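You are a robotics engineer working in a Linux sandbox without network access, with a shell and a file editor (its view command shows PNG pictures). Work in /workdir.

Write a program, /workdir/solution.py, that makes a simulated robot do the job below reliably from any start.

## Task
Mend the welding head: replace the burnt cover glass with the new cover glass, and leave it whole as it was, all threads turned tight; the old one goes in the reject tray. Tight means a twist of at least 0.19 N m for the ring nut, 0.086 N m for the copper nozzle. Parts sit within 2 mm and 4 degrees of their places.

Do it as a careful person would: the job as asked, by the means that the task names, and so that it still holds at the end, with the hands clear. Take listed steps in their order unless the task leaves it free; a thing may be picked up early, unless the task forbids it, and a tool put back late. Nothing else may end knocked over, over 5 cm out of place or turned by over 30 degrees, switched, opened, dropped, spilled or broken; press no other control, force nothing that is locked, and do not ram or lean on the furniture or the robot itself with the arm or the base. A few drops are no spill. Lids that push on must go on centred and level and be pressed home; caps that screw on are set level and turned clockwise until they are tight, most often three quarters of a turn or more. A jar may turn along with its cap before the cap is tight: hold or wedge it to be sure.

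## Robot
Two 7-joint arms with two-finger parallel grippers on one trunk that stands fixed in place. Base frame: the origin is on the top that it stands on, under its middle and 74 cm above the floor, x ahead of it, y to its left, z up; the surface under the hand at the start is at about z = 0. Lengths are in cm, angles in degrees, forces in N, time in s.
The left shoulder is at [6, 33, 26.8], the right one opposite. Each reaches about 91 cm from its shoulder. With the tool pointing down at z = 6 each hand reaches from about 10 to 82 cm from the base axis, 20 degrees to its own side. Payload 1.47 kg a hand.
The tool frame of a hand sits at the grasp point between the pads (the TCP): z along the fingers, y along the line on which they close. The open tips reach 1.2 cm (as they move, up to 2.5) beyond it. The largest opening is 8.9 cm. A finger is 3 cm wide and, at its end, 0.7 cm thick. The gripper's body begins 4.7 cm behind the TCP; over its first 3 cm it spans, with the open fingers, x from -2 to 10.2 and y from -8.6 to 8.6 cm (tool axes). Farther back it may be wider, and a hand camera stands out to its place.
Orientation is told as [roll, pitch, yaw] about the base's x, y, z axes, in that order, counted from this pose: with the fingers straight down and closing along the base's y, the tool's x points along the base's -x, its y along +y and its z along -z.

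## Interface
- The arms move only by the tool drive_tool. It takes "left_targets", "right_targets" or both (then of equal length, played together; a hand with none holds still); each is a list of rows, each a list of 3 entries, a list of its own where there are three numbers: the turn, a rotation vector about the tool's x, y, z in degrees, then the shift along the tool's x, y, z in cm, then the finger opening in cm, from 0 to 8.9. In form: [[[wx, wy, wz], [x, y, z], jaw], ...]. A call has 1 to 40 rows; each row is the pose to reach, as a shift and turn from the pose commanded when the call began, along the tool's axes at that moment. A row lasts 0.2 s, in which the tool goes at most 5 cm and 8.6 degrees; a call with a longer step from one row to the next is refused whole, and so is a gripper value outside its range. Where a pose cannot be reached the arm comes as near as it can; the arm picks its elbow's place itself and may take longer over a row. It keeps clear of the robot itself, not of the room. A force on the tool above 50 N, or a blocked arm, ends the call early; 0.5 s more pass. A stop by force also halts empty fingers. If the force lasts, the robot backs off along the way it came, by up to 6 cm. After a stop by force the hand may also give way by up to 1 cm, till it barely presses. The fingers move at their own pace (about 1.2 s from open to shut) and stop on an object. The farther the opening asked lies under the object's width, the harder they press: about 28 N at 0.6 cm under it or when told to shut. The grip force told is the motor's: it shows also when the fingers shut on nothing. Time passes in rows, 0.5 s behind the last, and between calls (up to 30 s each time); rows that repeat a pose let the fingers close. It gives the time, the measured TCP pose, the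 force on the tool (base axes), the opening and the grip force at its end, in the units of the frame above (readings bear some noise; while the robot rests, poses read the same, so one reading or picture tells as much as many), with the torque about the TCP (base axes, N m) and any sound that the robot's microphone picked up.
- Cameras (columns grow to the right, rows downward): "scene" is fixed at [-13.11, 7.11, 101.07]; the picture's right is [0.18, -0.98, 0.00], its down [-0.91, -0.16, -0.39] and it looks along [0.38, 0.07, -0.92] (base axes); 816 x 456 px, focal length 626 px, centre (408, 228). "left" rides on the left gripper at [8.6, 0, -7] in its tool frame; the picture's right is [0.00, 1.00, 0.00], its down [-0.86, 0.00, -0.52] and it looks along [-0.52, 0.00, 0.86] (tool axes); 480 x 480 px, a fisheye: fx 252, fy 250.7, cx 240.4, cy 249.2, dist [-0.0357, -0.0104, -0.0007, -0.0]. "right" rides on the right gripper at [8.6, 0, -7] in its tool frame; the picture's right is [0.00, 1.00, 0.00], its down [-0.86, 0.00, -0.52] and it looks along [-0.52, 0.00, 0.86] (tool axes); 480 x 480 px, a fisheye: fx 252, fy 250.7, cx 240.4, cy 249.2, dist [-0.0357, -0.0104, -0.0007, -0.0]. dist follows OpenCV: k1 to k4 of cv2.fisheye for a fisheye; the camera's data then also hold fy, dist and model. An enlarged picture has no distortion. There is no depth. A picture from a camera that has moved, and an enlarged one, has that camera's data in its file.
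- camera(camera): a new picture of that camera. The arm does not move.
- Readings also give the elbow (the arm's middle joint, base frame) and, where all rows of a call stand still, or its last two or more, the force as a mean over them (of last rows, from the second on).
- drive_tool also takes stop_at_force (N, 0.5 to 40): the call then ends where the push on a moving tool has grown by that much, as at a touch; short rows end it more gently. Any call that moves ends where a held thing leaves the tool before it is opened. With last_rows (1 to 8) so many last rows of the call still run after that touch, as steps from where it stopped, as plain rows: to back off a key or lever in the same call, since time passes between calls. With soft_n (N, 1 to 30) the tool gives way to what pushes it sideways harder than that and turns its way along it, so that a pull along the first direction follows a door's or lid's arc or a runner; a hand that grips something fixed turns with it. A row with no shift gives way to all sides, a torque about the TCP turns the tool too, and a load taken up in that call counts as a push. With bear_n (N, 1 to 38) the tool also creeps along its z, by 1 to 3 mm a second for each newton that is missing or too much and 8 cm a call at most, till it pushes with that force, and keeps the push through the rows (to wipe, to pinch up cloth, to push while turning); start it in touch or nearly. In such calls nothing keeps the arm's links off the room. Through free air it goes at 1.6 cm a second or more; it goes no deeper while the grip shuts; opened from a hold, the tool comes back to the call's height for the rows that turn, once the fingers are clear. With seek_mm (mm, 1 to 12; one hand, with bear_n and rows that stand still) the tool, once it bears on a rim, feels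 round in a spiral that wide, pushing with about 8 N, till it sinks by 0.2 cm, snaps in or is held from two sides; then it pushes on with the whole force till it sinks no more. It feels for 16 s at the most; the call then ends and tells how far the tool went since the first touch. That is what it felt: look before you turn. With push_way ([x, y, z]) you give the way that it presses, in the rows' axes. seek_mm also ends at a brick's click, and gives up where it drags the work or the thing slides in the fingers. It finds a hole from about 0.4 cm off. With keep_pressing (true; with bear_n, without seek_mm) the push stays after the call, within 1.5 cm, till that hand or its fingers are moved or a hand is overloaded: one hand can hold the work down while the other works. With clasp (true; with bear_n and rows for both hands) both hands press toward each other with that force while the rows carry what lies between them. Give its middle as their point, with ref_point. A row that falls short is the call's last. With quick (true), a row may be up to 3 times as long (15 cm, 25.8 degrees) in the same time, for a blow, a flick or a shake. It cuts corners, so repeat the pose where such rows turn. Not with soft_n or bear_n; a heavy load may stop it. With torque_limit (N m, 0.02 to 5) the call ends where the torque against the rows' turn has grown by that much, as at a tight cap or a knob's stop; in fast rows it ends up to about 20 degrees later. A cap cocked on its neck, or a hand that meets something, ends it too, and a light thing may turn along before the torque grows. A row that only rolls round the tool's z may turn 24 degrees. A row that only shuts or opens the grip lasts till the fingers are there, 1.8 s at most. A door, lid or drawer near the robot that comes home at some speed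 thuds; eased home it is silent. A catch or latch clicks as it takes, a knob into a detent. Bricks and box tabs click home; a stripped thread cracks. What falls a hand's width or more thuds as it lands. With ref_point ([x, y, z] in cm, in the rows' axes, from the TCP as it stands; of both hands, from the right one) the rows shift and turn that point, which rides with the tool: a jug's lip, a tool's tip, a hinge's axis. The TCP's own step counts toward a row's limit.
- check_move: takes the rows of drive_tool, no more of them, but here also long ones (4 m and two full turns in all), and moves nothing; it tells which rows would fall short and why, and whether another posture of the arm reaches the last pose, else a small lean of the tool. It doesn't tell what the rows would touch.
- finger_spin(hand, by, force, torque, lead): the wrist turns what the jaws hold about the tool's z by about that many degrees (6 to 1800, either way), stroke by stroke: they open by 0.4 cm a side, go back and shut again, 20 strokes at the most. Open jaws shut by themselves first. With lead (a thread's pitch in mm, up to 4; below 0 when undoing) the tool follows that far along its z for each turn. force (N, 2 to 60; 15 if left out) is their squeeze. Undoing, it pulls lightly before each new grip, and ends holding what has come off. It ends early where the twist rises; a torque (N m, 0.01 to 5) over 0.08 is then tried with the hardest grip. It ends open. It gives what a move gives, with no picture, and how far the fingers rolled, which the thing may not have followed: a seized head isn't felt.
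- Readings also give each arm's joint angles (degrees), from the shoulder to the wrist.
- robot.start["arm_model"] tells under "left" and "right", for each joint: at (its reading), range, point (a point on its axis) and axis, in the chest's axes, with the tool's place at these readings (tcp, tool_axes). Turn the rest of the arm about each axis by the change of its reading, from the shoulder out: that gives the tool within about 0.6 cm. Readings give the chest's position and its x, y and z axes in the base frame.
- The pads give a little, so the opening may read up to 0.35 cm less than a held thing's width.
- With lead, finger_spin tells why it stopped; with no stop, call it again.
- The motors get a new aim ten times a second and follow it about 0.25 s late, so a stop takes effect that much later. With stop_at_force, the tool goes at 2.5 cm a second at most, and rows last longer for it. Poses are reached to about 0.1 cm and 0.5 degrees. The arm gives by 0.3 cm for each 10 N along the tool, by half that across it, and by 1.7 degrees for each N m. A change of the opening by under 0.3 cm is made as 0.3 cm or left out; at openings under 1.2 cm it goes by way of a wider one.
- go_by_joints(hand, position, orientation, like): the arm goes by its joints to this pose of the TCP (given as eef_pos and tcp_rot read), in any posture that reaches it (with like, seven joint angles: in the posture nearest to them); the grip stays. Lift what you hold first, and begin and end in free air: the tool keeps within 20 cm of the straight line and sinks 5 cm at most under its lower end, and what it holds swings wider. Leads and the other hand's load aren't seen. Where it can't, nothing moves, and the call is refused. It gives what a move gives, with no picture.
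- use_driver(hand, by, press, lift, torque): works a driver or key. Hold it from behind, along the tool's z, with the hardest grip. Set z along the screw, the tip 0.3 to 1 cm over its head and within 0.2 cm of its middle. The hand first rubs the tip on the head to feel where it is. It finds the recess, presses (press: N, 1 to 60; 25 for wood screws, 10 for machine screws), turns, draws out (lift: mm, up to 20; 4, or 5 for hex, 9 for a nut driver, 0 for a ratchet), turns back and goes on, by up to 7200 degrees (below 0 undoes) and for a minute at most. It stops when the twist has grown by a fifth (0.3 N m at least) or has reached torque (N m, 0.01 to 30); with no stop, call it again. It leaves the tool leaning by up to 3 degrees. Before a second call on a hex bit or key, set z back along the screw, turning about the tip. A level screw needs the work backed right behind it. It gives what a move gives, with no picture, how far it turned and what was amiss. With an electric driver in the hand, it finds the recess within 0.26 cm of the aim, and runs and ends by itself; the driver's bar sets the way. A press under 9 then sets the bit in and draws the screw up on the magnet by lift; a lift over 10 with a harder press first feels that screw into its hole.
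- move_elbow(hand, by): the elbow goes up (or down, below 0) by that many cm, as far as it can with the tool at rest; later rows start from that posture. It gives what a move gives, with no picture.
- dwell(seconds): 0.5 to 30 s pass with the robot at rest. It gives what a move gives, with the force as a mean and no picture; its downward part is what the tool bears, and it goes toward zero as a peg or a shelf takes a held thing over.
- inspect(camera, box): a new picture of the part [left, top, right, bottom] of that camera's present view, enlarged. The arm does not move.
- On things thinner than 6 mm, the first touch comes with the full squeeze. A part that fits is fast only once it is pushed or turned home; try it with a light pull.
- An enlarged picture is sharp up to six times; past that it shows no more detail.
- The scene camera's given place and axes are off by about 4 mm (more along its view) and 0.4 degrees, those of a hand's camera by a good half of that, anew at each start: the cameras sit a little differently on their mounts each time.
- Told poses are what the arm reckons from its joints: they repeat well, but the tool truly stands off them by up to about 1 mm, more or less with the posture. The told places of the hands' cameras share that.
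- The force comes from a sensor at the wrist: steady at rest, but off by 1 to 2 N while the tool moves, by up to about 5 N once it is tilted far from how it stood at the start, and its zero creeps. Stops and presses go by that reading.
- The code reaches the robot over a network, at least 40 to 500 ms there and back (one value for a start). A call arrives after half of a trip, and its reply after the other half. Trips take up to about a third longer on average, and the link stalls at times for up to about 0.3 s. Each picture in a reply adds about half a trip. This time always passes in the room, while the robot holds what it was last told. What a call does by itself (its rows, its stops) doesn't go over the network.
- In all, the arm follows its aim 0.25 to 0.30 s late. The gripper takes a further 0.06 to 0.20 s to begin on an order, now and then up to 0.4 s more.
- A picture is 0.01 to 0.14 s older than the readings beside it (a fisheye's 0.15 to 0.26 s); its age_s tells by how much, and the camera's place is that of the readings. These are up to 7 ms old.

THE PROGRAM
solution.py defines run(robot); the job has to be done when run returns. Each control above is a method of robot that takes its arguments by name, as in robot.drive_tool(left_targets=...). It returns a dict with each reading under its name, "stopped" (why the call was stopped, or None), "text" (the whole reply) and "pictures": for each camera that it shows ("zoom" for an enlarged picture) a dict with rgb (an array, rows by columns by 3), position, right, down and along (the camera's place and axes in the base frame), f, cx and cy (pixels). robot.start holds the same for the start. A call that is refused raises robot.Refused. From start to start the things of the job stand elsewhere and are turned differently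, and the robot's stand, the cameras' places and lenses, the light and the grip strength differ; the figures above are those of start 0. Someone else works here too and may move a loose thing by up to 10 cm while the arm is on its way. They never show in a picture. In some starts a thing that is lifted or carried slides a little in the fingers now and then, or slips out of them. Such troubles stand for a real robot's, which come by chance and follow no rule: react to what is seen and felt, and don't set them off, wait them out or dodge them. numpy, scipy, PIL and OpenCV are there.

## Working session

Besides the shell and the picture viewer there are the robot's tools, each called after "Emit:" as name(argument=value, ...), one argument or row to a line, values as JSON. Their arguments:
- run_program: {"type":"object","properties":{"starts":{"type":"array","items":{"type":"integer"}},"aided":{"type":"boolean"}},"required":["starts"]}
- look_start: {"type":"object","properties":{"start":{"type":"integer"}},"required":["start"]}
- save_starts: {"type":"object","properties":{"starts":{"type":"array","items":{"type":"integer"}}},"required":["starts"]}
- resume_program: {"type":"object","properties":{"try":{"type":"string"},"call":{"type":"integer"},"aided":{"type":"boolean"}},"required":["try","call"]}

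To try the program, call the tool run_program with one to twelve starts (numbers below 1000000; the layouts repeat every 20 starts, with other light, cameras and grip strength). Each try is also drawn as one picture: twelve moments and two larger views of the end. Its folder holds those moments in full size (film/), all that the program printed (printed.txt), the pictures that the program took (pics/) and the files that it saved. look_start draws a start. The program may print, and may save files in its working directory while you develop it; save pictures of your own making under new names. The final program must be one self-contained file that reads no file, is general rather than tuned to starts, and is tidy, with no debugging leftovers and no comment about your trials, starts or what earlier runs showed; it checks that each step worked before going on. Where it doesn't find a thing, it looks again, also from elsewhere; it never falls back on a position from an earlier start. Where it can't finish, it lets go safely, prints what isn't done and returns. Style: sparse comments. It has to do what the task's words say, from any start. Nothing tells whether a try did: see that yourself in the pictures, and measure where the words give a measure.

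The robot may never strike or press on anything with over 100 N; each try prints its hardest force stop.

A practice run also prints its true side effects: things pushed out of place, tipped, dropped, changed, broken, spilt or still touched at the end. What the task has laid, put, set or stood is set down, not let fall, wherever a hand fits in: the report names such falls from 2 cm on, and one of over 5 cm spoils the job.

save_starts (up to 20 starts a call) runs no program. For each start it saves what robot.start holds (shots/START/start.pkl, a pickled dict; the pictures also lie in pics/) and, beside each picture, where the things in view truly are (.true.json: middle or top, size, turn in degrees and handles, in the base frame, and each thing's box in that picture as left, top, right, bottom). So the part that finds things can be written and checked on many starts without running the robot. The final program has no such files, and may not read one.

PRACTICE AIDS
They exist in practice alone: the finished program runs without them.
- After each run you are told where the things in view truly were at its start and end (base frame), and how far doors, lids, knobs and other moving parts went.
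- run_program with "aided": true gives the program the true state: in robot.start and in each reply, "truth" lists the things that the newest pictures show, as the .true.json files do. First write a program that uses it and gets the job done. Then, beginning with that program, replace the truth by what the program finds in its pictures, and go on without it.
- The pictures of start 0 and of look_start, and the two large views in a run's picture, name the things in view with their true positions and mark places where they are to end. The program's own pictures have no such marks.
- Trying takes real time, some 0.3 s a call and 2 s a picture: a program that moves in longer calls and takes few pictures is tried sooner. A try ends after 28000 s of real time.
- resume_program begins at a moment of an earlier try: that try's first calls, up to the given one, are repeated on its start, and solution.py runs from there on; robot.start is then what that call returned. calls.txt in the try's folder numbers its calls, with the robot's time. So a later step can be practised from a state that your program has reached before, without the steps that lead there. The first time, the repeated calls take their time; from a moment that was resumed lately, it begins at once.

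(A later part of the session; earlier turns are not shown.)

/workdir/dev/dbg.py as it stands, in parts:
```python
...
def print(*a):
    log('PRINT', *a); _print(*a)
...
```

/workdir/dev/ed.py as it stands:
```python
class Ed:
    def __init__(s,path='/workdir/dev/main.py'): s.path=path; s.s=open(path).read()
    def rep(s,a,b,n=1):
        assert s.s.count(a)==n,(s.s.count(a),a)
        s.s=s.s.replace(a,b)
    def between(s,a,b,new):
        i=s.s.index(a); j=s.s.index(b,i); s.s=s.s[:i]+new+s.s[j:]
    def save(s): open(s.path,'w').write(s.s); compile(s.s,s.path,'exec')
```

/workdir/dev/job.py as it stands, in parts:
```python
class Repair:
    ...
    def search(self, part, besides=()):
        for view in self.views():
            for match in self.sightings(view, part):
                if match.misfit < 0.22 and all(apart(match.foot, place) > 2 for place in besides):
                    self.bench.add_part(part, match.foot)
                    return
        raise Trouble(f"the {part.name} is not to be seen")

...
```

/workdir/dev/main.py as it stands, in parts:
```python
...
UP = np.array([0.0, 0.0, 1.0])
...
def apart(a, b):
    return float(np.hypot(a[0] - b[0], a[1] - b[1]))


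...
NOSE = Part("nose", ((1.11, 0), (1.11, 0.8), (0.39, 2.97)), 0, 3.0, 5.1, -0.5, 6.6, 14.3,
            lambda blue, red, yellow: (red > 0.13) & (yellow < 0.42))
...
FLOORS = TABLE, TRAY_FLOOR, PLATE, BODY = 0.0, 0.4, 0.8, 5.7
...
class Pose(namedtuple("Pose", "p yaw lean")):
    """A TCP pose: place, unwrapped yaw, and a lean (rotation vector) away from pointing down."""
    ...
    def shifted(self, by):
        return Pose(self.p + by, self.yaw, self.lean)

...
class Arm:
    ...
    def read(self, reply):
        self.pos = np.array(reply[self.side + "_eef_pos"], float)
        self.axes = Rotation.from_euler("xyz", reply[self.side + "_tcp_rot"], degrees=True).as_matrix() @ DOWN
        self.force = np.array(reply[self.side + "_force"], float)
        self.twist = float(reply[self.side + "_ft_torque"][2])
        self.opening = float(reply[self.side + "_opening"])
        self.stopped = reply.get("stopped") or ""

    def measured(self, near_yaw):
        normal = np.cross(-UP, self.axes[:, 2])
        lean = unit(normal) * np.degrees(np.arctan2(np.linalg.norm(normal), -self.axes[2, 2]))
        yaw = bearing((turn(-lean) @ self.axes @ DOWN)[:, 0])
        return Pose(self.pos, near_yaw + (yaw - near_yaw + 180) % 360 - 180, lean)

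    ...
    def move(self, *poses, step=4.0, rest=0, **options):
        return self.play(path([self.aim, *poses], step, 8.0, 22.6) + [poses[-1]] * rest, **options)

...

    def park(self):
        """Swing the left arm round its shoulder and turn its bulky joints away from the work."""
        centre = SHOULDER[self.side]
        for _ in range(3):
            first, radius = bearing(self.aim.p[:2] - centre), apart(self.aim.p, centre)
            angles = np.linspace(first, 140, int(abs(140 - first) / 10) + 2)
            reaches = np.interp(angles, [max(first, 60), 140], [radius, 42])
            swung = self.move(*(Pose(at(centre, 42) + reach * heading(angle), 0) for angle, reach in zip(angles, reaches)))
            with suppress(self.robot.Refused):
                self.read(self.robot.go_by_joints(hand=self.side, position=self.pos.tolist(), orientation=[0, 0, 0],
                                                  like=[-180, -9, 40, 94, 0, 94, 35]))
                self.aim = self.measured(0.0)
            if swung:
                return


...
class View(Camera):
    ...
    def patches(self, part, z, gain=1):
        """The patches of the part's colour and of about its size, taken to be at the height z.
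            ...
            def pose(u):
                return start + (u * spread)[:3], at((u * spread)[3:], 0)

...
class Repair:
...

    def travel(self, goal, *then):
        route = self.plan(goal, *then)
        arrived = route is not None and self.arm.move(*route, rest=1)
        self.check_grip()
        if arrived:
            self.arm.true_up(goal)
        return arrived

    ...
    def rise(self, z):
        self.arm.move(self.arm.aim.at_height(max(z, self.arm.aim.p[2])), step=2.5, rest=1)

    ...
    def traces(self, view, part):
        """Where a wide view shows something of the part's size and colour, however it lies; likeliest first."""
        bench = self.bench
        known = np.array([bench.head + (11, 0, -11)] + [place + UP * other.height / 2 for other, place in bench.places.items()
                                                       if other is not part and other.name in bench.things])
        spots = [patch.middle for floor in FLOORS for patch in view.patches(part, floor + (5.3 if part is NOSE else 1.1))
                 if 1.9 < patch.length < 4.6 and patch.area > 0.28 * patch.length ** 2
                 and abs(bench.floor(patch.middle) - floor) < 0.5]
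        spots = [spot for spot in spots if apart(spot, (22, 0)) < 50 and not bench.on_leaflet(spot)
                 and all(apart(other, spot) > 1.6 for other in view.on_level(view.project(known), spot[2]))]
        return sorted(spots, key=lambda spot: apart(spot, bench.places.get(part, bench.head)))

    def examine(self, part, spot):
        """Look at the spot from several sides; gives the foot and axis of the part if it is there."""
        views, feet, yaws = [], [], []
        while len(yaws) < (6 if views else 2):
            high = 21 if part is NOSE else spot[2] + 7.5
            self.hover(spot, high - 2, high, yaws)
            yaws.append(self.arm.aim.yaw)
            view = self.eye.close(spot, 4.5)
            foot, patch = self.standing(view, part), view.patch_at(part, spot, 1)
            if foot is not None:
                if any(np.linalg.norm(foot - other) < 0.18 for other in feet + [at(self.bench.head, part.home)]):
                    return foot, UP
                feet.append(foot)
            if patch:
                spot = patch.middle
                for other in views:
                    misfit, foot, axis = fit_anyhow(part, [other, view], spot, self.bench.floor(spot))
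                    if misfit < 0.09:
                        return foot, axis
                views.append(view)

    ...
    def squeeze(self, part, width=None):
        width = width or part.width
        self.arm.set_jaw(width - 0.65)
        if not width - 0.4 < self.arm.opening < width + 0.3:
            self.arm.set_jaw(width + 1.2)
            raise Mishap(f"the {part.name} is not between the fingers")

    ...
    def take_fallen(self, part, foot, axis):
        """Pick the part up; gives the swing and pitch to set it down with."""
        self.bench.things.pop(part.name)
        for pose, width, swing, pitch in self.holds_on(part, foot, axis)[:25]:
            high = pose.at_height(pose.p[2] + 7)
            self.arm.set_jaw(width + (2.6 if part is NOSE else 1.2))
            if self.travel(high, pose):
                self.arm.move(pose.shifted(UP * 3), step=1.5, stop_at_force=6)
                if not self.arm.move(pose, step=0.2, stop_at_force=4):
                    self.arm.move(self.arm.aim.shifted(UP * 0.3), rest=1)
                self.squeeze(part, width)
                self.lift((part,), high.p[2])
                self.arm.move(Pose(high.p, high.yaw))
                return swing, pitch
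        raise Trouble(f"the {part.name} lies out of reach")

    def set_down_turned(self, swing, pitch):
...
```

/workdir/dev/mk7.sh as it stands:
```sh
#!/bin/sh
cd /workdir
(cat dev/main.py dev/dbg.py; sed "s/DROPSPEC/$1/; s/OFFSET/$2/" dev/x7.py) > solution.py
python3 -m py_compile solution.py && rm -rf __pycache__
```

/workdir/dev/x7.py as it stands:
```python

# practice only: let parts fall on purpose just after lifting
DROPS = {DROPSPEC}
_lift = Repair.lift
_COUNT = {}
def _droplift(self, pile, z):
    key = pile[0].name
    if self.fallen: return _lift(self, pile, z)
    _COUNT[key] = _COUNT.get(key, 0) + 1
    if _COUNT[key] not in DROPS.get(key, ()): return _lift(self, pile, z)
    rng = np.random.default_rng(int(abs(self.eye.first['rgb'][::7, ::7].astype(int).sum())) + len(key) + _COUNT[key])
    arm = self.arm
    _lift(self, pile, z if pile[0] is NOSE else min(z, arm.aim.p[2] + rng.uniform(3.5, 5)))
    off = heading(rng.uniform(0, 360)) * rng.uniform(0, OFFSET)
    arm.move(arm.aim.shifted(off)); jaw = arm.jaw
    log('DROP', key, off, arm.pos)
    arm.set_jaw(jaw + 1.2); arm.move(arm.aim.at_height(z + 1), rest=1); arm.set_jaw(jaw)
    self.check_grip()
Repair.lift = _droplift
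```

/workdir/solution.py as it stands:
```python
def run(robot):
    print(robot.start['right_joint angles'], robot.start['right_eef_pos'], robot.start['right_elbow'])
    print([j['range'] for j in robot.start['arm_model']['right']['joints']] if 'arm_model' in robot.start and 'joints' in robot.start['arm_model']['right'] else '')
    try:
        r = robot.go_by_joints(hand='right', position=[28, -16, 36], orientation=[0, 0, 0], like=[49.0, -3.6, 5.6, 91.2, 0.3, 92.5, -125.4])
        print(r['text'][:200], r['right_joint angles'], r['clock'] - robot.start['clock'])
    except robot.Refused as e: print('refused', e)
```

```bash
cd /workdir; python3 - <<'E'
exec(open('dev/ed.py').read())
e=Ed()
e.rep('if misfit < 0.09:','if misfit < (0.07 if part is NOSE else 0.09):')
e.rep('''        self.stopped = reply.get("stopped") or ""
''','''        self.joints = reply[self.side + "_joint angles"]
        self.stopped = reply.get("stopped") or ""
''')
e.rep('''    def park(self):''','''    def repose(self, point, like):
        """Go to the point with the fingers down, in the posture nearest to these joint angles."""
        with suppress(self.robot.Refused):
            self.read(self.robot.go_by_joints(hand=self.side, position=[float(v) for v in point],
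                                              orientation=[0, 0, 0], like=like))
            self.aim = self.measured(0.0)

    def is_contorted(self):
        return np.linalg.norm(self.aim.lean) < 12 and (self.joints[5] < 0 or abs(self.joints[2]) > 75)

    def park(self):''')
e.between('''            with suppress(self.robot.Refused):
                self.read(self.robot.go_by_joints(hand=self.side, position=self.pos.tolist()''','''            if swung:''','''            self.repose(self.pos, [-180, -9, 40, 94, 0, 94, 35])
''')
e.rep('''    def travel(self, goal, *then):
        route''','''    def travel(self, goal, *then):
        if self.arm.is_contorted():
            self.rise(30)
            self.arm.repose(self.LOOKOUTS[1], [50, -20, 0, 110, 0, 90, -130])
        route''')
e.rep('''        spots = [patch.middle for floor in FLOORS for patch in view.patches(part, floor + (5.3 if part is NOSE else 1.1))
                 if 1.9 < patch.length < 4.6 and patch.area > 0.28 * patch.length ** 2
                 and abs(bench.floor(patch.middle) - floor) < 0.5]
''','''
        def solid(z):
            return [patch.middle for patch in view.patches(part, z)
                    if 1.9 < patch.length < 4.6 and patch.area > 0.28 * patch.length ** 2]

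        spots = [spot for spot in solid(part.home + part.height / 2) if apart(spot, bench.head) < 1.5]
        for floor in FLOORS:
            spots += [spot for spot in solid(floor + (5.3 if part is NOSE else 1.1)) if abs(bench.floor(spot) - floor) < 0.5]
''')
e.rep('''                self.arm.move(pose.shifted(UP * 3), step=1.5, stop_at_force=6)
                if not self.arm.move(pose, step=0.2, stop_at_force=4):
                    self.arm.move(self.arm.aim.shifted(UP * 0.3), rest=1)
                self.squeeze(part, width)
''','''                self.arm.move(pose.shifted(UP * 3), step=1.5, stop_at_force=6)
                if not self.arm.move(pose, step=0.2, stop_at_force=4):
                    self.arm.move(self.arm.aim.shifted(UP * 0.3), rest=1)
                if self.arm.pos[2] > pose.p[2] + 1.2:
                    self.rise(high.p[2])
                    self.arm.move(Pose(self.arm.aim.p, high.yaw))
                    continue
                self.squeeze(part, width)
''')
e.save()
E
grep -n "def take_fallen" -A26 dev/main.py; dev/mk7.sh "'gas ring': (1,), 'burnt glass': (1,)" 1.0
```

```text
1010:    def take_fallen(self, part, foot, axis):
1011-        """Pick the part up; gives the swing and pitch to set it down with."""
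1012-        self.bench.things.pop(part.name)
1013-        for pose, width, swing, pitch in self.holds_on(part, foot, axis)[:25]:
1014-            high = pose.at_height(pose.p[2] + 7)
1015-            self.arm.set_jaw(width + (2.6 if part is NOSE else 1.2))
1016-            if self.travel(high, pose):
1017-                self.arm.move(pose.shifted(UP * 3), step=1.5, stop_at_force=6)
1018-                if not self.arm.move(pose, step=0.2, stop_at_force=4):
1019-                    self.arm.move(self.arm.aim.shifted(UP * 0.3), rest=1)
1020-                if self.arm.pos[2] > pose.p[2] + 1.2:
1021-                    self.rise(high.p[2])
1022-                    self.arm.move(Pose(self.arm.aim.p, high.yaw))
1023-                    continue
1024-                self.squeeze(part, width)
1025-                self.lift((part,), high.p[2])
1026-                self.arm.move(Pose(high.p, high.yaw))
1027-                return swing, pitch
1028-        raise Trouble(f"the {part.name} lies out of reach")
1029-
1030-    def set_down_turned(self, swing, pitch):
1031-        """Set the load down where the hand has room to pitch both ways."""
1032-        jaw = self.held[0].width + 1.2
1033-        spots = self.bench.free_spots(self.overview)[::2] + [at(self.arm.pos, 0)]
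1034-        for spot, yaw in ((spot, yaw) for spot in spots for yaw in self.yaws(spot, 20)):
1035-            turns = [pitched(at(spot, 3), yaw, angle) for angle in PITCHES]
1036-            swung = min(self.yaws(spot, 5), key=lambda other: abs((other - yaw - swing + 180) % 360 - 180))
```

Emit:
run_program(
  starts=[80,81,82,87,90,94],
  aided=true,
)

```text
start 80: the program ran to its end; ended at 357 s after 262 calls; force stops 0; side effects: none; picture: runs/038_start80/film.png
truly, at the start (base frame, cm): new cover glass middle [27.6, -2.0, 0.8], turned -42.0 degrees; nose cone middle [22.0, 20.0, 11.4], turned -90.0 degrees; spatter shield middle [22.0, 20.0, 13.9], turned -90.0 degrees; ring nut middle [22.0, 20.0, 9.0], turned -90.0 degrees; copper nozzle middle [22.0, 20.0, 15.8], turned -90.0 degrees; reject tray top [16.8, -1.2, 0.4], turned -73.0 degrees; leaflet middle [44.4, 20.9, 13.3], turned -82.0 degrees
truly, at the end (base frame, cm): new cover glass middle [22.0, 20.0, 7.7], turned -42.0 degrees; nose cone middle [22.0, 20.0, 11.4], turned -91.0 degrees; spatter shield middle [22.0, 20.0, 13.9], turned -91.0 degrees; ring nut middle [22.0, 20.0, 9.0], turned -116.0 degrees; copper nozzle middle [22.0, 20.0, 15.8], turned -91.0 degrees; burnt cover glass middle [16.8, -1.0, 1.2], turned 13.0 degrees; reject tray top [16.9, -1.1, 0.4], turned -73.0 degrees; leaflet middle [44.4, 20.9, 13.3], turned -82.0 degrees; reject tray middle [16.9, -1.1, 1.3], turned -73.0 degrees
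Trying again: the gas ring slipped out of the fingers
Trying again: the burnt glass slipped out of the fingers
The cover glass is replaced and the ring nut is tight.
t 356.6 calls 262

start 81: the program ran to its end; ended at 182 s after 163 calls; force stops 0; side effects: none; picture: runs/038_start81/film.png
truly, at the start (base frame, cm): new cover glass middle [17.8, -18.8, 0.8], turned 64.0 degrees; nose cone middle [27.0, 10.0, 11.4], turned -90.0 degrees; spatter shield middle [27.0, 10.0, 13.9], turned -90.0 degrees; ring nut middle [27.0, 10.0, 9.0], turned -90.0 degrees; copper nozzle middle [27.0, 10.0, 15.8], turned -90.0 degrees; reject tray top [33.3, -10.6, 0.4], turned -154.0 degrees; leaflet middle [53.9, 11.2, 13.3], turned -97.0 degrees; reject tray middle [33.3, -10.6, 1.3], turned -154.0 degrees
truly, at the end (base frame, cm): new cover glass middle [17.8, -18.8, 0.8], turned 64.0 degrees; gas ring middle [27.0, 10.0, 8.7], turned -98.0 degrees; seal ring middle [29.3, 49.2, 0.8], turned 58.0 degrees; spatter shield middle [23.0, -4.0, 6.3], turned -91.0 degrees; ring nut middle [22.9, -4.0, 2.3], turned -123.0 degrees; copper nozzle middle [23.0, -4.0, 8.1], turned -91.0 degrees; burnt cover glass middle [27.0, 10.0, 7.7], turned -92.0 degrees; reject tray top [33.3, -10.6, 0.4], turned -154.0 degrees; leaflet middle [53.9, 11.2, 13.3], turned -97.0 degrees; reject tray middle [33.3, -10.6, 1.3], turned -154.0 degrees
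Trying again: the gas ring slipped out of the fingers
Stopped: the seal ring is not to be found. Not done: take the rings out; put the burnt glass in the tray; fit the new glass; put the rings back; screw the nose on tight
t 181.8 calls 163

start 82: the program ran to its end; ended at 337 s after 262 calls; force stops 0; side effects: none; picture: runs/038_start82/film.png
truly, at the start (base frame, cm): new cover glass middle [12.1, 0.9, 0.8], turned 85.0 degrees; nose cone middle [27.0, 25.0, 11.4], turned -90.0 degrees; spatter shield middle [27.0, 25.0, 13.9], turned -90.0 degrees; ring nut middle [27.0, 25.0, 9.0], turned -90.0 degrees; copper nozzle middle [27.0, 25.0, 15.8], turned -90.0 degrees; reject tray top [21.6, 7.5, 0.4], turned -84.0 degrees; leaflet middle [51.1, 30.2, 13.3], turned -71.0 degrees; reject tray middle [21.6, 7.5, 1.3], turned -84.0 degrees
truly, at the end (base frame, cm): new cover glass middle [27.0, 25.0, 7.7], turned -96.0 degrees; nose cone middle [27.0, 25.1, 11.4], turned -90.0 degrees; spatter shield middle [27.0, 25.1, 13.9], turned -90.0 degrees; ring nut middle [27.0, 25.0, 9.0], turned -118.0 degrees; copper nozzle middle [27.0, 25.1, 15.8], turned -90.0 degrees; burnt cover glass middle [21.7, 7.4, 1.2], turned -82.0 degrees; reject tray top [21.6, 7.5, 0.4], turned -84.0 degrees; leaflet middle [51.1, 30.2, 13.3], turned -71.0 degrees; reject tray middle [21.6, 7.5, 1.3], turned -84.0 degrees
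Trying again: the gas ring slipped out of the fingers
Trying again: the burnt glass slipped out of the fingers
The cover glass is replaced and the ring nut is tight.
t 336.6 calls 262

start 87: the program ran to its end; ended at 343 s after 254 calls; force stops 0; side effects: none; picture: runs/038_start87/film.png
truly, at the start (base frame, cm): new cover glass middle [39.8, 0.4, 0.8], turned 147.0 degrees; nose cone middle [32.0, 20.0, 11.4], turned -90.0 degrees; spatter shield middle [32.0, 20.0, 13.9], turned -90.0 degrees; ring nut middle [32.0, 20.0, 9.0], turned -90.0 degrees; copper nozzle middle [32.0, 20.0, 15.8], turned -90.0 degrees; reject tray top [40.9, -13.4, 0.4], turned -86.0 degrees; leaflet middle [62.2, 27.5, 13.3], turned -87.0 degrees; reject tray middle [40.9, -13.4, 1.3], turned -86.0 degrees
truly, at the end (base frame, cm): new cover glass middle [32.0, 20.0, 7.7], turned -165.0 degrees; nose cone middle [32.0, 20.0, 11.4], turned -90.0 degrees; spatter shield middle [32.0, 20.0, 13.9], turned -90.0 degrees; ring nut middle [32.0, 20.0, 9.0], turned -119.0 degrees; copper nozzle middle [32.0, 20.0, 15.8], turned -90.0 degrees; burnt cover glass middle [40.9, -13.4, 1.2], turned 77.0 degrees; reject tray top [40.9, -13.4, 0.4], turned -86.0 degrees; leaflet middle [62.2, 27.5, 13.3], turned -87.0 degrees
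Trying again: the gas ring slipped out of the fingers
Trying again: the burnt glass slipped out of the fingers
The cover glass is replaced and the ring nut is tight.
t 342.8 calls 254

start 90: the program ran to its end; ended at 345 s after 321 calls; force stops 0; side effects: none; picture: runs/038_start90/film.png
truly, at the start (base frame, cm): new cover glass middle [29.9, -11.0, 0.8], turned -23.0 degrees; nose cone middle [22.0, 10.0, 11.4], turned -90.0 degrees; spatter shield middle [22.0, 10.0, 13.9], turned -90.0 degrees; ring nut middle [22.0, 10.0, 9.0], turned -90.0 degrees; copper nozzle middle [22.0, 10.0, 15.8], turned -90.0 degrees; reject tray top [13.7, -17.8, 0.4], turned -72.0 degrees; leaflet middle [48.5, 17.2, 13.3], turned -103.0 degrees
truly, at the end (base frame, cm): new cover glass middle [22.0, 10.0, 7.7], turned -17.0 degrees; nose cone middle [22.0, 10.0, 11.4], turned -90.0 degrees; spatter shield middle [22.0, 10.0, 13.9], turned -90.0 degrees; ring nut middle [22.0, 10.0, 9.0], turned -115.0 degrees; copper nozzle middle [22.0, 10.0, 15.8], turned -90.0 degrees; burnt cover glass middle [13.6, -17.9, 1.2], turned 31.0 degrees; reject tray top [13.7, -17.8, 0.4], turned -72.0 degrees; leaflet middle [48.5, 17.2, 13.3], turned -103.0 degrees; reject tray middle [13.7, -17.8, 1.3], turned -72.0 degrees
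Trying again: the gas ring slipped out of the fingers
Trying again: the burnt glass slipped out of the fingers
The cover glass is replaced and the ring nut is tight.
t 345.1 calls 321

start 94: the program ran to its end; ended at 454 s after 347 calls; force stops 0; side effects: none; picture: runs/038_start94/film.png
truly, at the start (base frame, cm): new cover glass middle [4.6, 10.3, 0.8], turned 76.0 degrees; nose cone middle [12.0, 20.0, 11.4], turned -90.0 degrees; spatter shield middle [12.0, 20.0, 13.9], turned -90.0 degrees; ring nut middle [12.0, 20.0, 9.0], turned -90.0 degrees; copper nozzle middle [12.0, 20.0, 15.8], turned -90.0 degrees; reject tray top [12.6, 0.5, 0.4], turned -90.0 degrees; leaflet middle [38.3, 17.9, 13.3], turned -94.0 degrees; bench bin middle [43.0, 62.0, 4.3], turned -90.0 degrees
truly, at the end (base frame, cm): nose cone middle [12.0, 20.0, 11.4], turned -105.0 degrees; spatter shield middle [12.0, 20.0, 13.9], turned -105.0 degrees; ring nut middle [12.0, 20.0, 9.0], turned -100.0 degrees; copper nozzle middle [12.0, 20.0, 15.8], turned -105.0 degrees; burnt cover glass middle [12.7, 0.6, 1.2], turned -75.0 degrees; reject tray top [12.6, 0.5, 0.4], turned -90.0 degrees; leaflet middle [38.3, 17.9, 13.3], turned -94.0 degrees; reject tray middle [12.6, 0.5, 1.3], turned -90.0 degrees
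Trying again: the gas ring slipped out of the fingers
Trying again: the burnt glass slipped out of the fingers
The cover glass is replaced and the ring nut is tight.
t 453.6 calls 347
```

```bash
cd /workdir; python3 - <<'E'
import pickle,glob,numpy as np
fs=sorted(glob.glob('shots/*/start.pkl'))
s=pickle.load(open(fs[0],'rb'))
m=s['arm_model']
for side in m:
    v=m[side]
    print(side, type(v), list(v)[:8] if isinstance(v,dict) else '')
    J=v['joints'] if isinstance(v,dict) and 'joints' in v else v
    print([j['range'] for j in J])
for f in fs:
    s=pickle.load(open(f,'rb'))
    print(f[6:9], np.round(s['left_joint angles']).astype(int), np.round(s['left_eef_pos']), np.round(s['left_tcp_rot']), np.round(s['right_joint angles']).astype(int), np.round(s['right_eef_pos']))
E
grep -ho "J=\[[^]]*\]" runs/038*/log.txt | python3 -c "
import sys,numpy as np
J=np.array([eval(l[2:]) for l in sys.stdin]); J=J[(J[:,6]<400)]
print(np.percentile(J,[0,1,50,99,100],axis=0).round())"
```

```text
left <class 'dict'> ['at', 'range', 'point', 'axis', 'slides', 'tcp', 'tool_axes']
[[-155.  -97.  -87.   62.  -89.   22. -175.]
 [   0.  -80.  -55.   78.  -55.   26. -170.]
 [  45.   20.   30.  110.  -12.   55. -105.]
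 [  93.   51.   62.  180.   22.   96.   77.]
 [ 139.   56.   98.  181.   31.  157.  163.]]Traceback (most recent call last):
  File "<stdin>", line 9, in <module>
TypeError: string indices must be integers, not 'str'
```

```bash
cd /workdir; python3 - <<'E'
import pickle,glob,numpy as np
fs=sorted(glob.glob('shots/*/start.pkl'))
s=pickle.load(open(fs[0],'rb'))
for side,v in s['arm_model'].items(): print(side,v['range'])
for f in fs[:20]:
    s=pickle.load(open(f,'rb'))
    print(f[6:9], np.round(s['left_joint angles']).astype(int), np.round(s['left_eef_pos']), np.round(s['right_joint angles']).astype(int), np.round(s['right_eef_pos']))
E
grep -h "J=\[" runs/038*/log.txt | python3 -c "
import sys,re,numpy as np
for l in sys.stdin:
    J=eval(re.search(r'J=(\[[^]]*\])',l).group(1))
    if abs(J[2])>70: print(l[:60].strip(),re.search(r'rpy=\[[^]]*\]',l).group(0),J)
" | awk 'NR%4==0' | head -20; grep -c go_by_joints runs/038*/log.txt
```

```text
left [[-175.0, 175.0], [-116.0, 118.0], [-175.0, 175.0], [-3.0, 181.0], [-175.0, 175.0], [-95.0, 178.0], [-175.0, 175.0]]
right [[-175.0, 175.0], [-116.0, 118.0], [-175.0, 175.0], [-3.0, 181.0], [-175.0, 175.0], [-95.0, 178.0], [-175.0, 175.0]]
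0/s [-55 -23  18 114   7  87 141] [37. 52. 37.] [  49   -4    6   91    0   92 -125] [32.  4. 41.]
1/s [  77  -41  -40  116  -25   97 -139] [39. 25. 38.] [  52  -16  -13  107   -4   88 -141] [ 38. -10.  39.]
10/ [  68  -37  -27  118  -16   96 -136] [34. 20. 39.] [  41  -11   -4   95   -1   96 -142] [38. -9. 43.]
11/ [  77  -40  -42  118  -26   94 -139] [39. 25. 36.] [  45  -15   -7  112   -2   83 -142] [38. -9. 35.]
12/ [-40 -21   5 113   2  88 145] [37. 53. 38.] [  47   -5    6   88    0   96 -127] [32.  2. 43.]
13/ [-59 -16  33 102   8  91 153] [44. 47. 40.] [  46    6    4   90    0   84 -129] [39.  6. 35.]
14/ [-93 -16  18 110   5  85 104] [19. 71. 36.] [  50   -3    4   88    0   95 -125] [32.  4. 42.]
15/ [  67  -42  -25  116  -17  103 -136] [32. 23. 42.] [  44  -12   -6   97   -1   95 -142] [38. -9. 43.]
16/ [  56  -44  -31  125  -21   95 -149] [35. 30. 36.] [  36  -10    4  110    1   80 -141] [39. -6. 34.]
17/ [  73  -57  -32  116  -29  114 -138] [31. 34. 42.] [  29   11   12   82   -2   88 -138] [46.  1. 36.]
18/ [-53 -28  28 120  12  85 151] [40. 43. 35.] [  50   -5    4   95    0   90 -126] [32.  3. 40.]
19/ [  55  -45  -31  128  -21   92 -149] [35. 30. 35.] [  28    2    7   95    0   83 -145] [46. -5. 35.]
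2/s [-40 -35  18 130  10  84 154] [36. 41. 33.] [  45    5    4   89    0   86 -131] [39.  5. 36.]
3/s [  67  -38  -26  116  -16   99 -136] [33. 21. 41.] [  38   -3    4   86    0   96 -138] [39. -3. 43.]
4/s [-46 -31  14 118   7  92 146] [35. 47. 39.] [  41    1    4   84    0   95 -135] [39.  0. 42.]
5/s [  63  -35  -23  111  -14  101 -139] [33. 21. 43.] [  48  -14  -10  100   -2   94 -142] [ 38. -10.  42.]
6/s [  76  -39  -38  107  -24  104 -141] [38. 26. 43.] [  56  -19  -17  106   -6   92 -141] [ 37. -12.  41.]
7/s [  57  -48  -31  126  -23   96 -148] [34. 31. 36.] [  44  -15    4  110    1   86 -132] [32. -3. 37.]
8/s [-45 -28   9 125   4  83 142] [34. 52. 34.] [  45    5    4   94    0   81 -130] [39.  5. 33.]
9/s [  85  -47  -41  112  -30  105 -134] [38. 27. 40.] [  48  -14  -10  100   -3   95 -142] [ 38. -10.  42.]
[228] t=206.8 n=26 p=[29.52, -10.94, 8.22] rpy=[0.0, -0. rpy=[0.0, -0.2, 0.1] [129, -97, -77, 150, -82, 102, -81]
[233] t=213.2 n=3 p=[29.89, -10.91, 8.25] rpy=[0.0, -0.2 rpy=[0.0, -0.2, 0.0] [128, -93, -78, 150, -81, 99, -82]
runs/038_start80/log.txt:1
runs/038_start81/log.txt:2
runs/038_start82/log.txt:1
runs/038_start87/log.txt:2
runs/038_start90/log.txt:3
runs/038_start94/log.txt:1
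```

```bash
cd /workdir && wc -l dev/main.py && sed -n 1,400p dev/main.py
```

```text
1131 dev/main.py
"""Replace the cover glass of the welding head.

The ring nut is undone and lifted off together with the cone, shield and nozzle, so the
nozzle's thread stays shut. Lengths are in cm, angles in degrees, forces in N.
"""
from collections import namedtuple
from contextlib import suppress
from itertools import product

import cv2
import numpy as np
from scipy import ndimage
from scipy.optimize import least_squares
from scipy.spatial.transform import Rotation

UP = np.array([0.0, 0.0, 1.0])
DOWN = np.diag([-1.0, 1.0, -1.0])
SHOULDER = {"left": np.array([6.0, 33.0]), "right": np.array([6.0, -33.0])}


class Trouble(Exception):
    """The job cannot go on."""


class Mishap(Trouble):
    """A step went wrong and may be tried again."""


class OutOfReach(Trouble):
    """The arm finds no way to a place."""


def unit(v):
    return v / np.maximum(np.linalg.norm(v, axis=-1, keepdims=True), 1e-9)


def at(xy, z):
    return np.array([xy[0], xy[1], z], float)


def turn(rotvec):
    return Rotation.from_rotvec(rotvec, degrees=True).as_matrix()


def bearing(v):
    return float(np.degrees(np.arctan2(v[1], v[0])))


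def heading(angle):
    return np.array([np.cos(np.radians(angle)), np.sin(np.radians(angle)), 0.0])


def apart(a, b):
    return float(np.hypot(a[0] - b[0], a[1] - b[1]))


ROUND = np.array([heading(angle) for angle in range(0, 360, 5)])
WAYS = ROUND[::2, :2].T


# ---------------------------------------------------------------- parts

class Part(namedtuple("Part", "name rims spigot height width grip stand home colour")):
    """A round part. Its rims (radius, z), its height and the TCP's grip height count from its foot,
    which is at the height stand on a flat top and at the height home in the head."""

    def points(self, foot, lean=(0, 0, 0), whole=False):
        rims = self.rims + ((self.spigot, -self.stand),) * (whole and self.spigot > 0)
        return foot + np.concatenate([ROUND * radius + UP * z for radius, z in rims]) @ turn(lean).T


SEAT = 6.9
# The nose is seen by its nozzle and gripped by its ring nut.
NOSE = Part("nose", ((1.11, 0), (1.11, 0.8), (0.39, 2.97)), 0, 3.0, 5.1, -0.5, 6.6, 14.3,
            lambda blue, red, yellow: (red > 0.13) & (yellow < 0.42))
GLASS = Part("new glass", ((1.475, 0), (1.475, 1.6)), 0, 1.6, 3.0, 3.42, 0.0, SEAT,
             lambda blue, red, yellow: blue > 0.36)
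BURNT = Part("burnt glass", ((1.475, 0), (1.475, 1.6)), 0, 1.6, 3.0, 3.42, 0.0, SEAT,
             lambda blue, red, yellow: (blue < -0.16) & (red > 0.04) & (red < 0.22) & (yellow < 0.33))
GAS = Part("gas ring", ((1.5, 0), (1.5, 0.9), (1.4, 1.0)), 1.03, 1.0, 3.0, 2.6, 0.6, 8.5,
           lambda blue, red, yellow: (blue < -0.08) & (red < 0.24) & (yellow > 0.11))
SEAL = Part("seal ring", ((1.51, 0), (1.51, 0.78), (1.36, 0.9)), 0.7, 0.9, 3.0, 2.6, 0.6, 9.5,
            lambda blue, red, yellow: red > 0.25)

NOSE_SAG = 1.33
NUT_WAIST = -3.6
NUT_GRIP = 12.9
NUT_JAW = 5.8
NUT_PITCH = 0.15
NUT_THREAD = 1080
NUT_LOOSE = NUT_GRIP + NUT_PITCH * NUT_THREAD / 360
NUT_TWIST = 0.29
FLOORS = TABLE, TRAY_FLOOR, PLATE, BODY = 0.0, 0.4, 0.8, 5.7
TIP, FINGER = 2.5, 1.5
PITCHES = -22, 68


# ---------------------------------------------------------------- arms

class Pose(namedtuple("Pose", "p yaw lean")):
    """A TCP pose: place, unwrapped yaw, and a lean (rotation vector) away from pointing down."""

    def __new__(cls, p, yaw, lean=(0, 0, 0)):
        return super().__new__(cls, np.array(p, float), float(yaw), np.array(lean, float))

    @property
    def axes(self):
        return turn(self.lean) @ turn(UP * self.yaw) @ DOWN

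    def shifted(self, by):
        return Pose(self.p + by, self.yaw, self.lean)

    def at_height(self, z):
        return Pose(at(self.p, z), self.yaw, self.lean)

    def toward(self, other, t):
        return Pose(*(a + (b - a) * t for a, b in zip(self, other)))


def pitched(point, yaw, pitch):
    """A pose turned about the closing line, with the fingers toward the camera's side."""
    return Pose(point, yaw, pitch * heading(yaw + 90))


def path(poses, step, swing, roll):
    """Poses in between, at most step cm and swing degrees apart (roll degrees on the spot)."""
    track = []
    for a, b in zip(poses, poses[1:]):
        shift, lean = np.linalg.norm(b.p - a.p), np.linalg.norm(b.lean - a.lean)
        angle = (abs(b.yaw - a.yaw) + lean) / (roll if shift + lean < 1e-6 else swing)
        count = int(np.ceil(max(shift / step, angle) - 1e-6))
        track += [a.toward(b, (i + 1) / count) for i in range(count)]
    return track or [poses[-1]]


class Arm:
    def __init__(self, robot, side):
        self.robot, self.side = robot, side
        self.read(robot.start)
        self.aim = self.measured(0.0)
        self.jaw = min(self.opening, 8.9)

    def read(self, reply):
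        self.pos = np.array(reply[self.side + "_eef_pos"], float)
        self.axes = Rotation.from_euler("xyz", reply[self.side + "_tcp_rot"], degrees=True).as_matrix() @ DOWN
        self.force = np.array(reply[self.side + "_force"], float)
        self.twist = float(reply[self.side + "_ft_torque"][2])
        self.opening = float(reply[self.side + "_opening"])
        self.joints = reply[self.side + "_joint angles"]
        self.stopped = reply.get("stopped") or ""

    def measured(self, near_yaw):
        normal = np.cross(-UP, self.axes[:, 2])
        lean = unit(normal) * np.degrees(np.arctan2(np.linalg.norm(normal), -self.axes[2, 2]))
        yaw = bearing((turn(-lean) @ self.axes @ DOWN)[:, 0])
        return Pose(self.pos, near_yaw + (yaw - near_yaw + 180) % 360 - 180, lean)

    def rows(self, track):
        back, rows = self.aim.axes.T, []
        for pose in track:
            spin = Rotation.from_matrix(back @ pose.axes).as_rotvec(degrees=True)
            if abs(pose.yaw - self.aim.yaw) > 175:
                spin = UP * (self.aim.yaw - pose.yaw)
            rows.append([spin.tolist(), (back @ (pose.p - self.aim.p)).tolist(), float(self.jaw)])
        return {self.side + "_targets": rows}

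    def play(self, track, **options):
        """Drive through the poses, one a row; False if the arm stopped or fell short."""
        while track:
            count = next((i for i, pose in enumerate(track) if i == 40 or abs(pose.yaw - self.aim.yaw) > 175), None)
            part, track = track[:count], track[count:] if count else []
            start, end = self.aim, part[-1]
            reply = self.robot.drive_tool(**self.rows(part), **options)
            self.read(reply)
            if "row's line" in self.stopped and end.yaw == start.yaw:
                way = unit(end.p - start.p)
                self.aim = start.shifted(way * ((self.pos - start.p) @ way))
                return False
            if self.stopped or "out of reach" in reply["text"]:
                self.aim = self.measured((start.yaw + end.yaw) / 2)
                return False
            seen = self.measured(end.yaw)
            self.aim = seen if abs(seen.yaw - end.yaw) > 1.2 else end
        return True

    def move(self, *poses, step=4.0, rest=0, **options):
        return self.play(path([self.aim, *poses], step, 8.0, 22.6) + [poses[-1]] * rest, **options)

    def true_up(self, goal):
        """Rows count from the robot's own aim, which can drift from ours: correct for that in free air."""
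        for _ in range(2):
            seen = self.measured(goal.yaw)
            if apart(seen.p, goal.p) > 0.1 or abs(seen.p[2] - goal.p[2]) > 0.15 or abs(seen.yaw - goal.yaw) > 0.7 \
                    or np.linalg.norm(seen.lean - goal.lean) > 0.6:
                self.aim = self.aim.toward(seen, 0.8)
                self.move(goal, rest=1)

    def seek(self, width):
        """Feel round for the hole that the load bears beside, and push it in."""
        self.read(self.robot.drive_tool(**self.rows([self.aim] * 2), bear_n=10, seek_mm=width))
        self.aim = self.measured(self.aim.yaw)

    def set_jaw(self, opening):
        if opening != self.jaw:
            self.jaw = opening
            self.play([self.aim])

    def reaches(self, *poses):
        track = path([self.aim, *poses], 8.0, 30.0, 30.0)
        return len(track) <= 40 and "fall short" not in self.robot.check_move(**self.rows(track))["text"]

    def repose(self, point, like):
        """Go to the point with the fingers down, in the posture nearest to these joint angles."""
        with suppress(self.robot.Refused):
            self.read(self.robot.go_by_joints(hand=self.side, position=[float(v) for v in point],
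                                              orientation=[0, 0, 0], like=like))
            self.aim = self.measured(0.0)

    def is_contorted(self):
        return np.linalg.norm(self.aim.lean) < 12 and (self.joints[5] < 0 or abs(self.joints[2]) > 75)

    def park(self):
        """Swing the left arm round its shoulder and turn its bulky joints away from the work."""
        centre = SHOULDER[self.side]
        for _ in range(3):
            first, radius = bearing(self.aim.p[:2] - centre), apart(self.aim.p, centre)
            angles = np.linspace(first, 140, int(abs(140 - first) / 10) + 2)
            reaches = np.interp(angles, [max(first, 60), 140], [radius, 42])
            swung = self.move(*(Pose(at(centre, 42) + reach * heading(angle), 0) for angle, reach in zip(angles, reaches)))
            self.repose(self.pos, [-180, -9, 40, 94, 0, 94, 35])
            if swung:
                return


# ---------------------------------------------------------------- pictures

Patch = namedtuple("Patch", "middle outline length area")
Match = namedtuple("Match", "foot lean misfit outline")


class Camera:
    """A picture's camera, corrected by mount: a shift and a turn in its own axes."""

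    def __init__(self, picture, mount):
        axes = np.column_stack([picture[key] for key in ("right", "down", "along")])
        self.eye = picture["position"] + axes @ mount[:3]
        self.axes = axes @ turn(mount[3:])
        self.focal = np.array([picture["f"], picture.get("fy", picture["f"])])
        self.centre = np.array([picture["cx"], picture["cy"]])
        self.dist = picture.get("dist")

    def bend(self, angle):
        if self.dist is None:
            return np.tan(np.minimum(angle, 1.5))
        return angle * np.polyval([*self.dist[::-1], 1.0], np.minimum(angle, 1.5) ** 2)

    def project(self, points):
        local = (points - self.eye) @ self.axes
        angle = np.arctan2(np.linalg.norm(local[..., :2], axis=-1), local[..., 2])
        return self.centre + self.focal * unit(local[..., :2]) * self.bend(angle)[..., None]

    def on_level(self, pixels, z):
        flat = (pixels - self.centre) / self.focal
        angles = np.linspace(0, 1.5, 1500)
        angle = np.interp(np.linalg.norm(flat, axis=-1), self.bend(angles), angles)[..., None]
        rays = np.concatenate([unit(flat) * np.sin(angle), np.cos(angle)], -1) @ self.axes.T
        return self.eye + rays * ((z - self.eye[2]) / np.minimum(rays[..., 2:], -1e-3))

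    def pixel_size(self, point):
        return np.linalg.norm(point - self.eye) / self.focal[0]

    def toward(self, point, axis):
        """How much each way in the picture runs along the axis through the point."""
        return unit(self.project(point + axis) - self.project(point)) @ WAYS

    def gaps(self, points, outline):
        """How far the points' outline stands out from the given one, in cm, all round."""
        return ((self.project(points) @ WAYS).max(0) - outline) * self.pixel_size(points.mean(0))


class View(Camera):
    def __init__(self, picture, mount, balance):
        super().__init__(picture, mount)
        self.picture = picture
        self.rgb = cv2.GaussianBlur(picture["rgb"].astype(np.float32), (0, 0), 0.8) * balance
        r, g, b = self.rgb.transpose(2, 0, 1)
        self.tints = (b - r) / (b + r + 10), (r - g) / (r + g + 10), (g - b) / (g + b + 10)

    def sample(self, image, points):
        pixels = self.project(points)
        return ndimage.map_coordinates(image.astype(np.float32), [pixels[..., 1], pixels[..., 0]], order=1)

    def bare(self, points):
        """How far each point looks like bare table, from 0 to 1."""
        return self.sample((self.tints[0] > 0.05) & (self.tints[0] < 0.24) & (self.rgb[..., 2] > 60), points)

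    def patches(self, part, z, gain=1):
        """The patches of the part's colour and of about its size, taken to be at the height z.

        A gain above 1 takes in paler shades as well.
        """
        for most, thinnest in [(gain, 5)] if self.dist is None else [(1, 1), (1.3, 1), (1.7, 1), (1.3, 3)]:
            masks = [part.colour(*(g * tint for tint in self.tints)) for g in {1, most ** 0.5, most}]
            mask = cv2.morphologyEx(np.any(masks, 0).astype(np.uint8), cv2.MORPH_OPEN, np.ones((thinnest, thinnest)))
            for border in cv2.findContours(mask, cv2.RETR_EXTERNAL, cv2.CHAIN_APPROX_NONE)[0]:
                if len(border) > 16:
                    pixels = border[:, 0].astype(float)
                    middle = self.on_level((pixels.min(0) + pixels.max(0)) / 2, z)
                    size = self.pixel_size(middle)
                    length = np.ptp(pixels @ WAYS, axis=0).max() * size
                    if 1.4 < length < 7:
                        yield Patch(middle, (pixels @ WAYS).max(0) + 0.5, length, cv2.contourArea(border) * size ** 2)

    def patch_at(self, part, spot, gain):
        solid = [patch for patch in self.patches(part, spot[2], gain) if patch.area > 1.5]
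        return min(solid, key=lambda patch: apart(patch.middle, spot), default=None)

    def matches(self, part, z, spread=(5, 5, 0, 0, 0), near=None):
        """Fit the standing part to each patch of its colour, best first. spread frees x, y, z and two leans."""
        found = []
        for middle, outline, *_ in self.patches(part, z + part.height / 2):
            start = at(middle if near is None else near, z)
            # Only the far side counts where the wall is too dark to tell or is sunk in the seat.
            ways = self.toward(start, UP) > -0.2 if part is BURNT or z == SEAT else slice(None)

            def pose(u):
                return start + (u * spread)[:3], at((u * spread)[3:], 0)

            def gaps(u):
                return self.gaps(part.points(*pose(u)), outline)[ways]

            def strain(u):
                gap = gaps(u)
                return np.r_[gap / (1 + (gap / 0.03) ** 2) ** 0.25, 0.03 * u]

            u = least_squares(strain, np.zeros(5), max_nfev=40).x
            found.append(Match(*pose(u), np.percentile(abs(gaps(u)), 75), outline))
        return sorted(found, key=lambda match: match.misfit)

    def shows_shield(self, foot):
        """Whether the colourless spatter shield lies round this nozzle."""
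        plain = (abs(self.tints[0] + 0.02) < 0.1) & (abs(self.tints[1]) < 0.06)
        return self.sample(plain, foot + 1.8 * ROUND).mean() > 0.45


def fit_anyhow(part, views, spot, floor):
    """Fit a part that may lie any way up to its outlines in several views; gives misfit, foot and axis."""
    fits = [(np.inf, np.inf, spot, UP)]
    for gain in (1, 2, 4) if part is BURNT else (1, 1.4):
        patches = [view.patch_at(part, spot, gain) for view in views]
        for lean in [(0, 0, 0), (180, 0, 0), *(90 * ROUND[::9])] if all(patches) else []:
            shape, axis = part.points(0, lean, whole=True), turn(lean) @ UP

            def gaps(u):
                points, top = u[:3] + shape @ turn(30 * u[3:]).T, turn(30 * u[3:]) @ axis
                seen = [view.gaps(points, patch.outline) for view, patch in zip(views, patches)]
                above = points[:, 2].min() - floor
                resting = [min(above, 0.4 * np.tanh(above))] * 6
                if part is NOSE:
                    # A fallen nose lies level on its nut, and the shield may hide the nozzle's foot.
                    seen = [gap * np.clip(1 + 3 * view.toward(u[:3], top), 0, 1) for view, gap in zip(views, seen)]
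                    resting = [0.3 * (u[2] - floor - part.width / 2), top[2]] * 3
                return np.concatenate([*seen, 0.02 * u[3:], resting])

            start = np.r_[patches[-1].middle - axis * part.height / 2, 0, 0, 0]
            fit = least_squares(gaps, start, loss="soft_l1", f_scale=0.05, max_nfev=20)
            misfit = np.percentile(abs(fit.fun[fit.fun != 0]), 75)
            fits.append((fit.cost, misfit, fit.x[:3], turn(30 * fit.x[3:]) @ axis))
    return min(fits, key=lambda fit: fit[0])[1:]


class Eye:
    """The camera on the working hand."""

    def __init__(self, robot, arm):
        self.robot, self.arm = robot, arm
        self.first = robot.start["pictures"][arm.side]
        self.first_pos, self.first_axes = arm.pos, arm.axes
        self.mount = np.zeros(6)
        palm = np.median(self.first["rgb"][430:460, 180:300].reshape(-1, 3), axis=0) + 1
        self.balance = (palm[1] / palm).astype(np.float32)

    def wide(self):
        return View(self.robot.camera(camera=self.arm.side)["pictures"][self.arm.side], self.mount, self.balance)

    def close(self, point, radius=3.5):
        lens = Camera(self.first, self.mount)
        point = self.first_pos + self.first_axes @ self.arm.axes.T @ (point - self.arm.pos)
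        half = min(radius / lens.pixel_size(point), 230)
        middle = np.clip(lens.project(point), half, 479 - half)
        reply = self.robot.inspect(camera=self.arm.side, box=[int(v) for v in (*(middle - half), *(middle + half))])
        return View(reply["pictures"]["zoom"], self.mount, self.balance)

    def calibrate(self, part, sightings):
        """Fit the camera's mount and the place of a fixed part to its outlines; gives that place."""
        foot = sightings[0][1].foot
        spread = np.array([0.2, 0.2, 0.3, 0.25, 0.25, 0.25])

        def gaps(u):
            points = part.points(foot + at(u[6:], 0))
```

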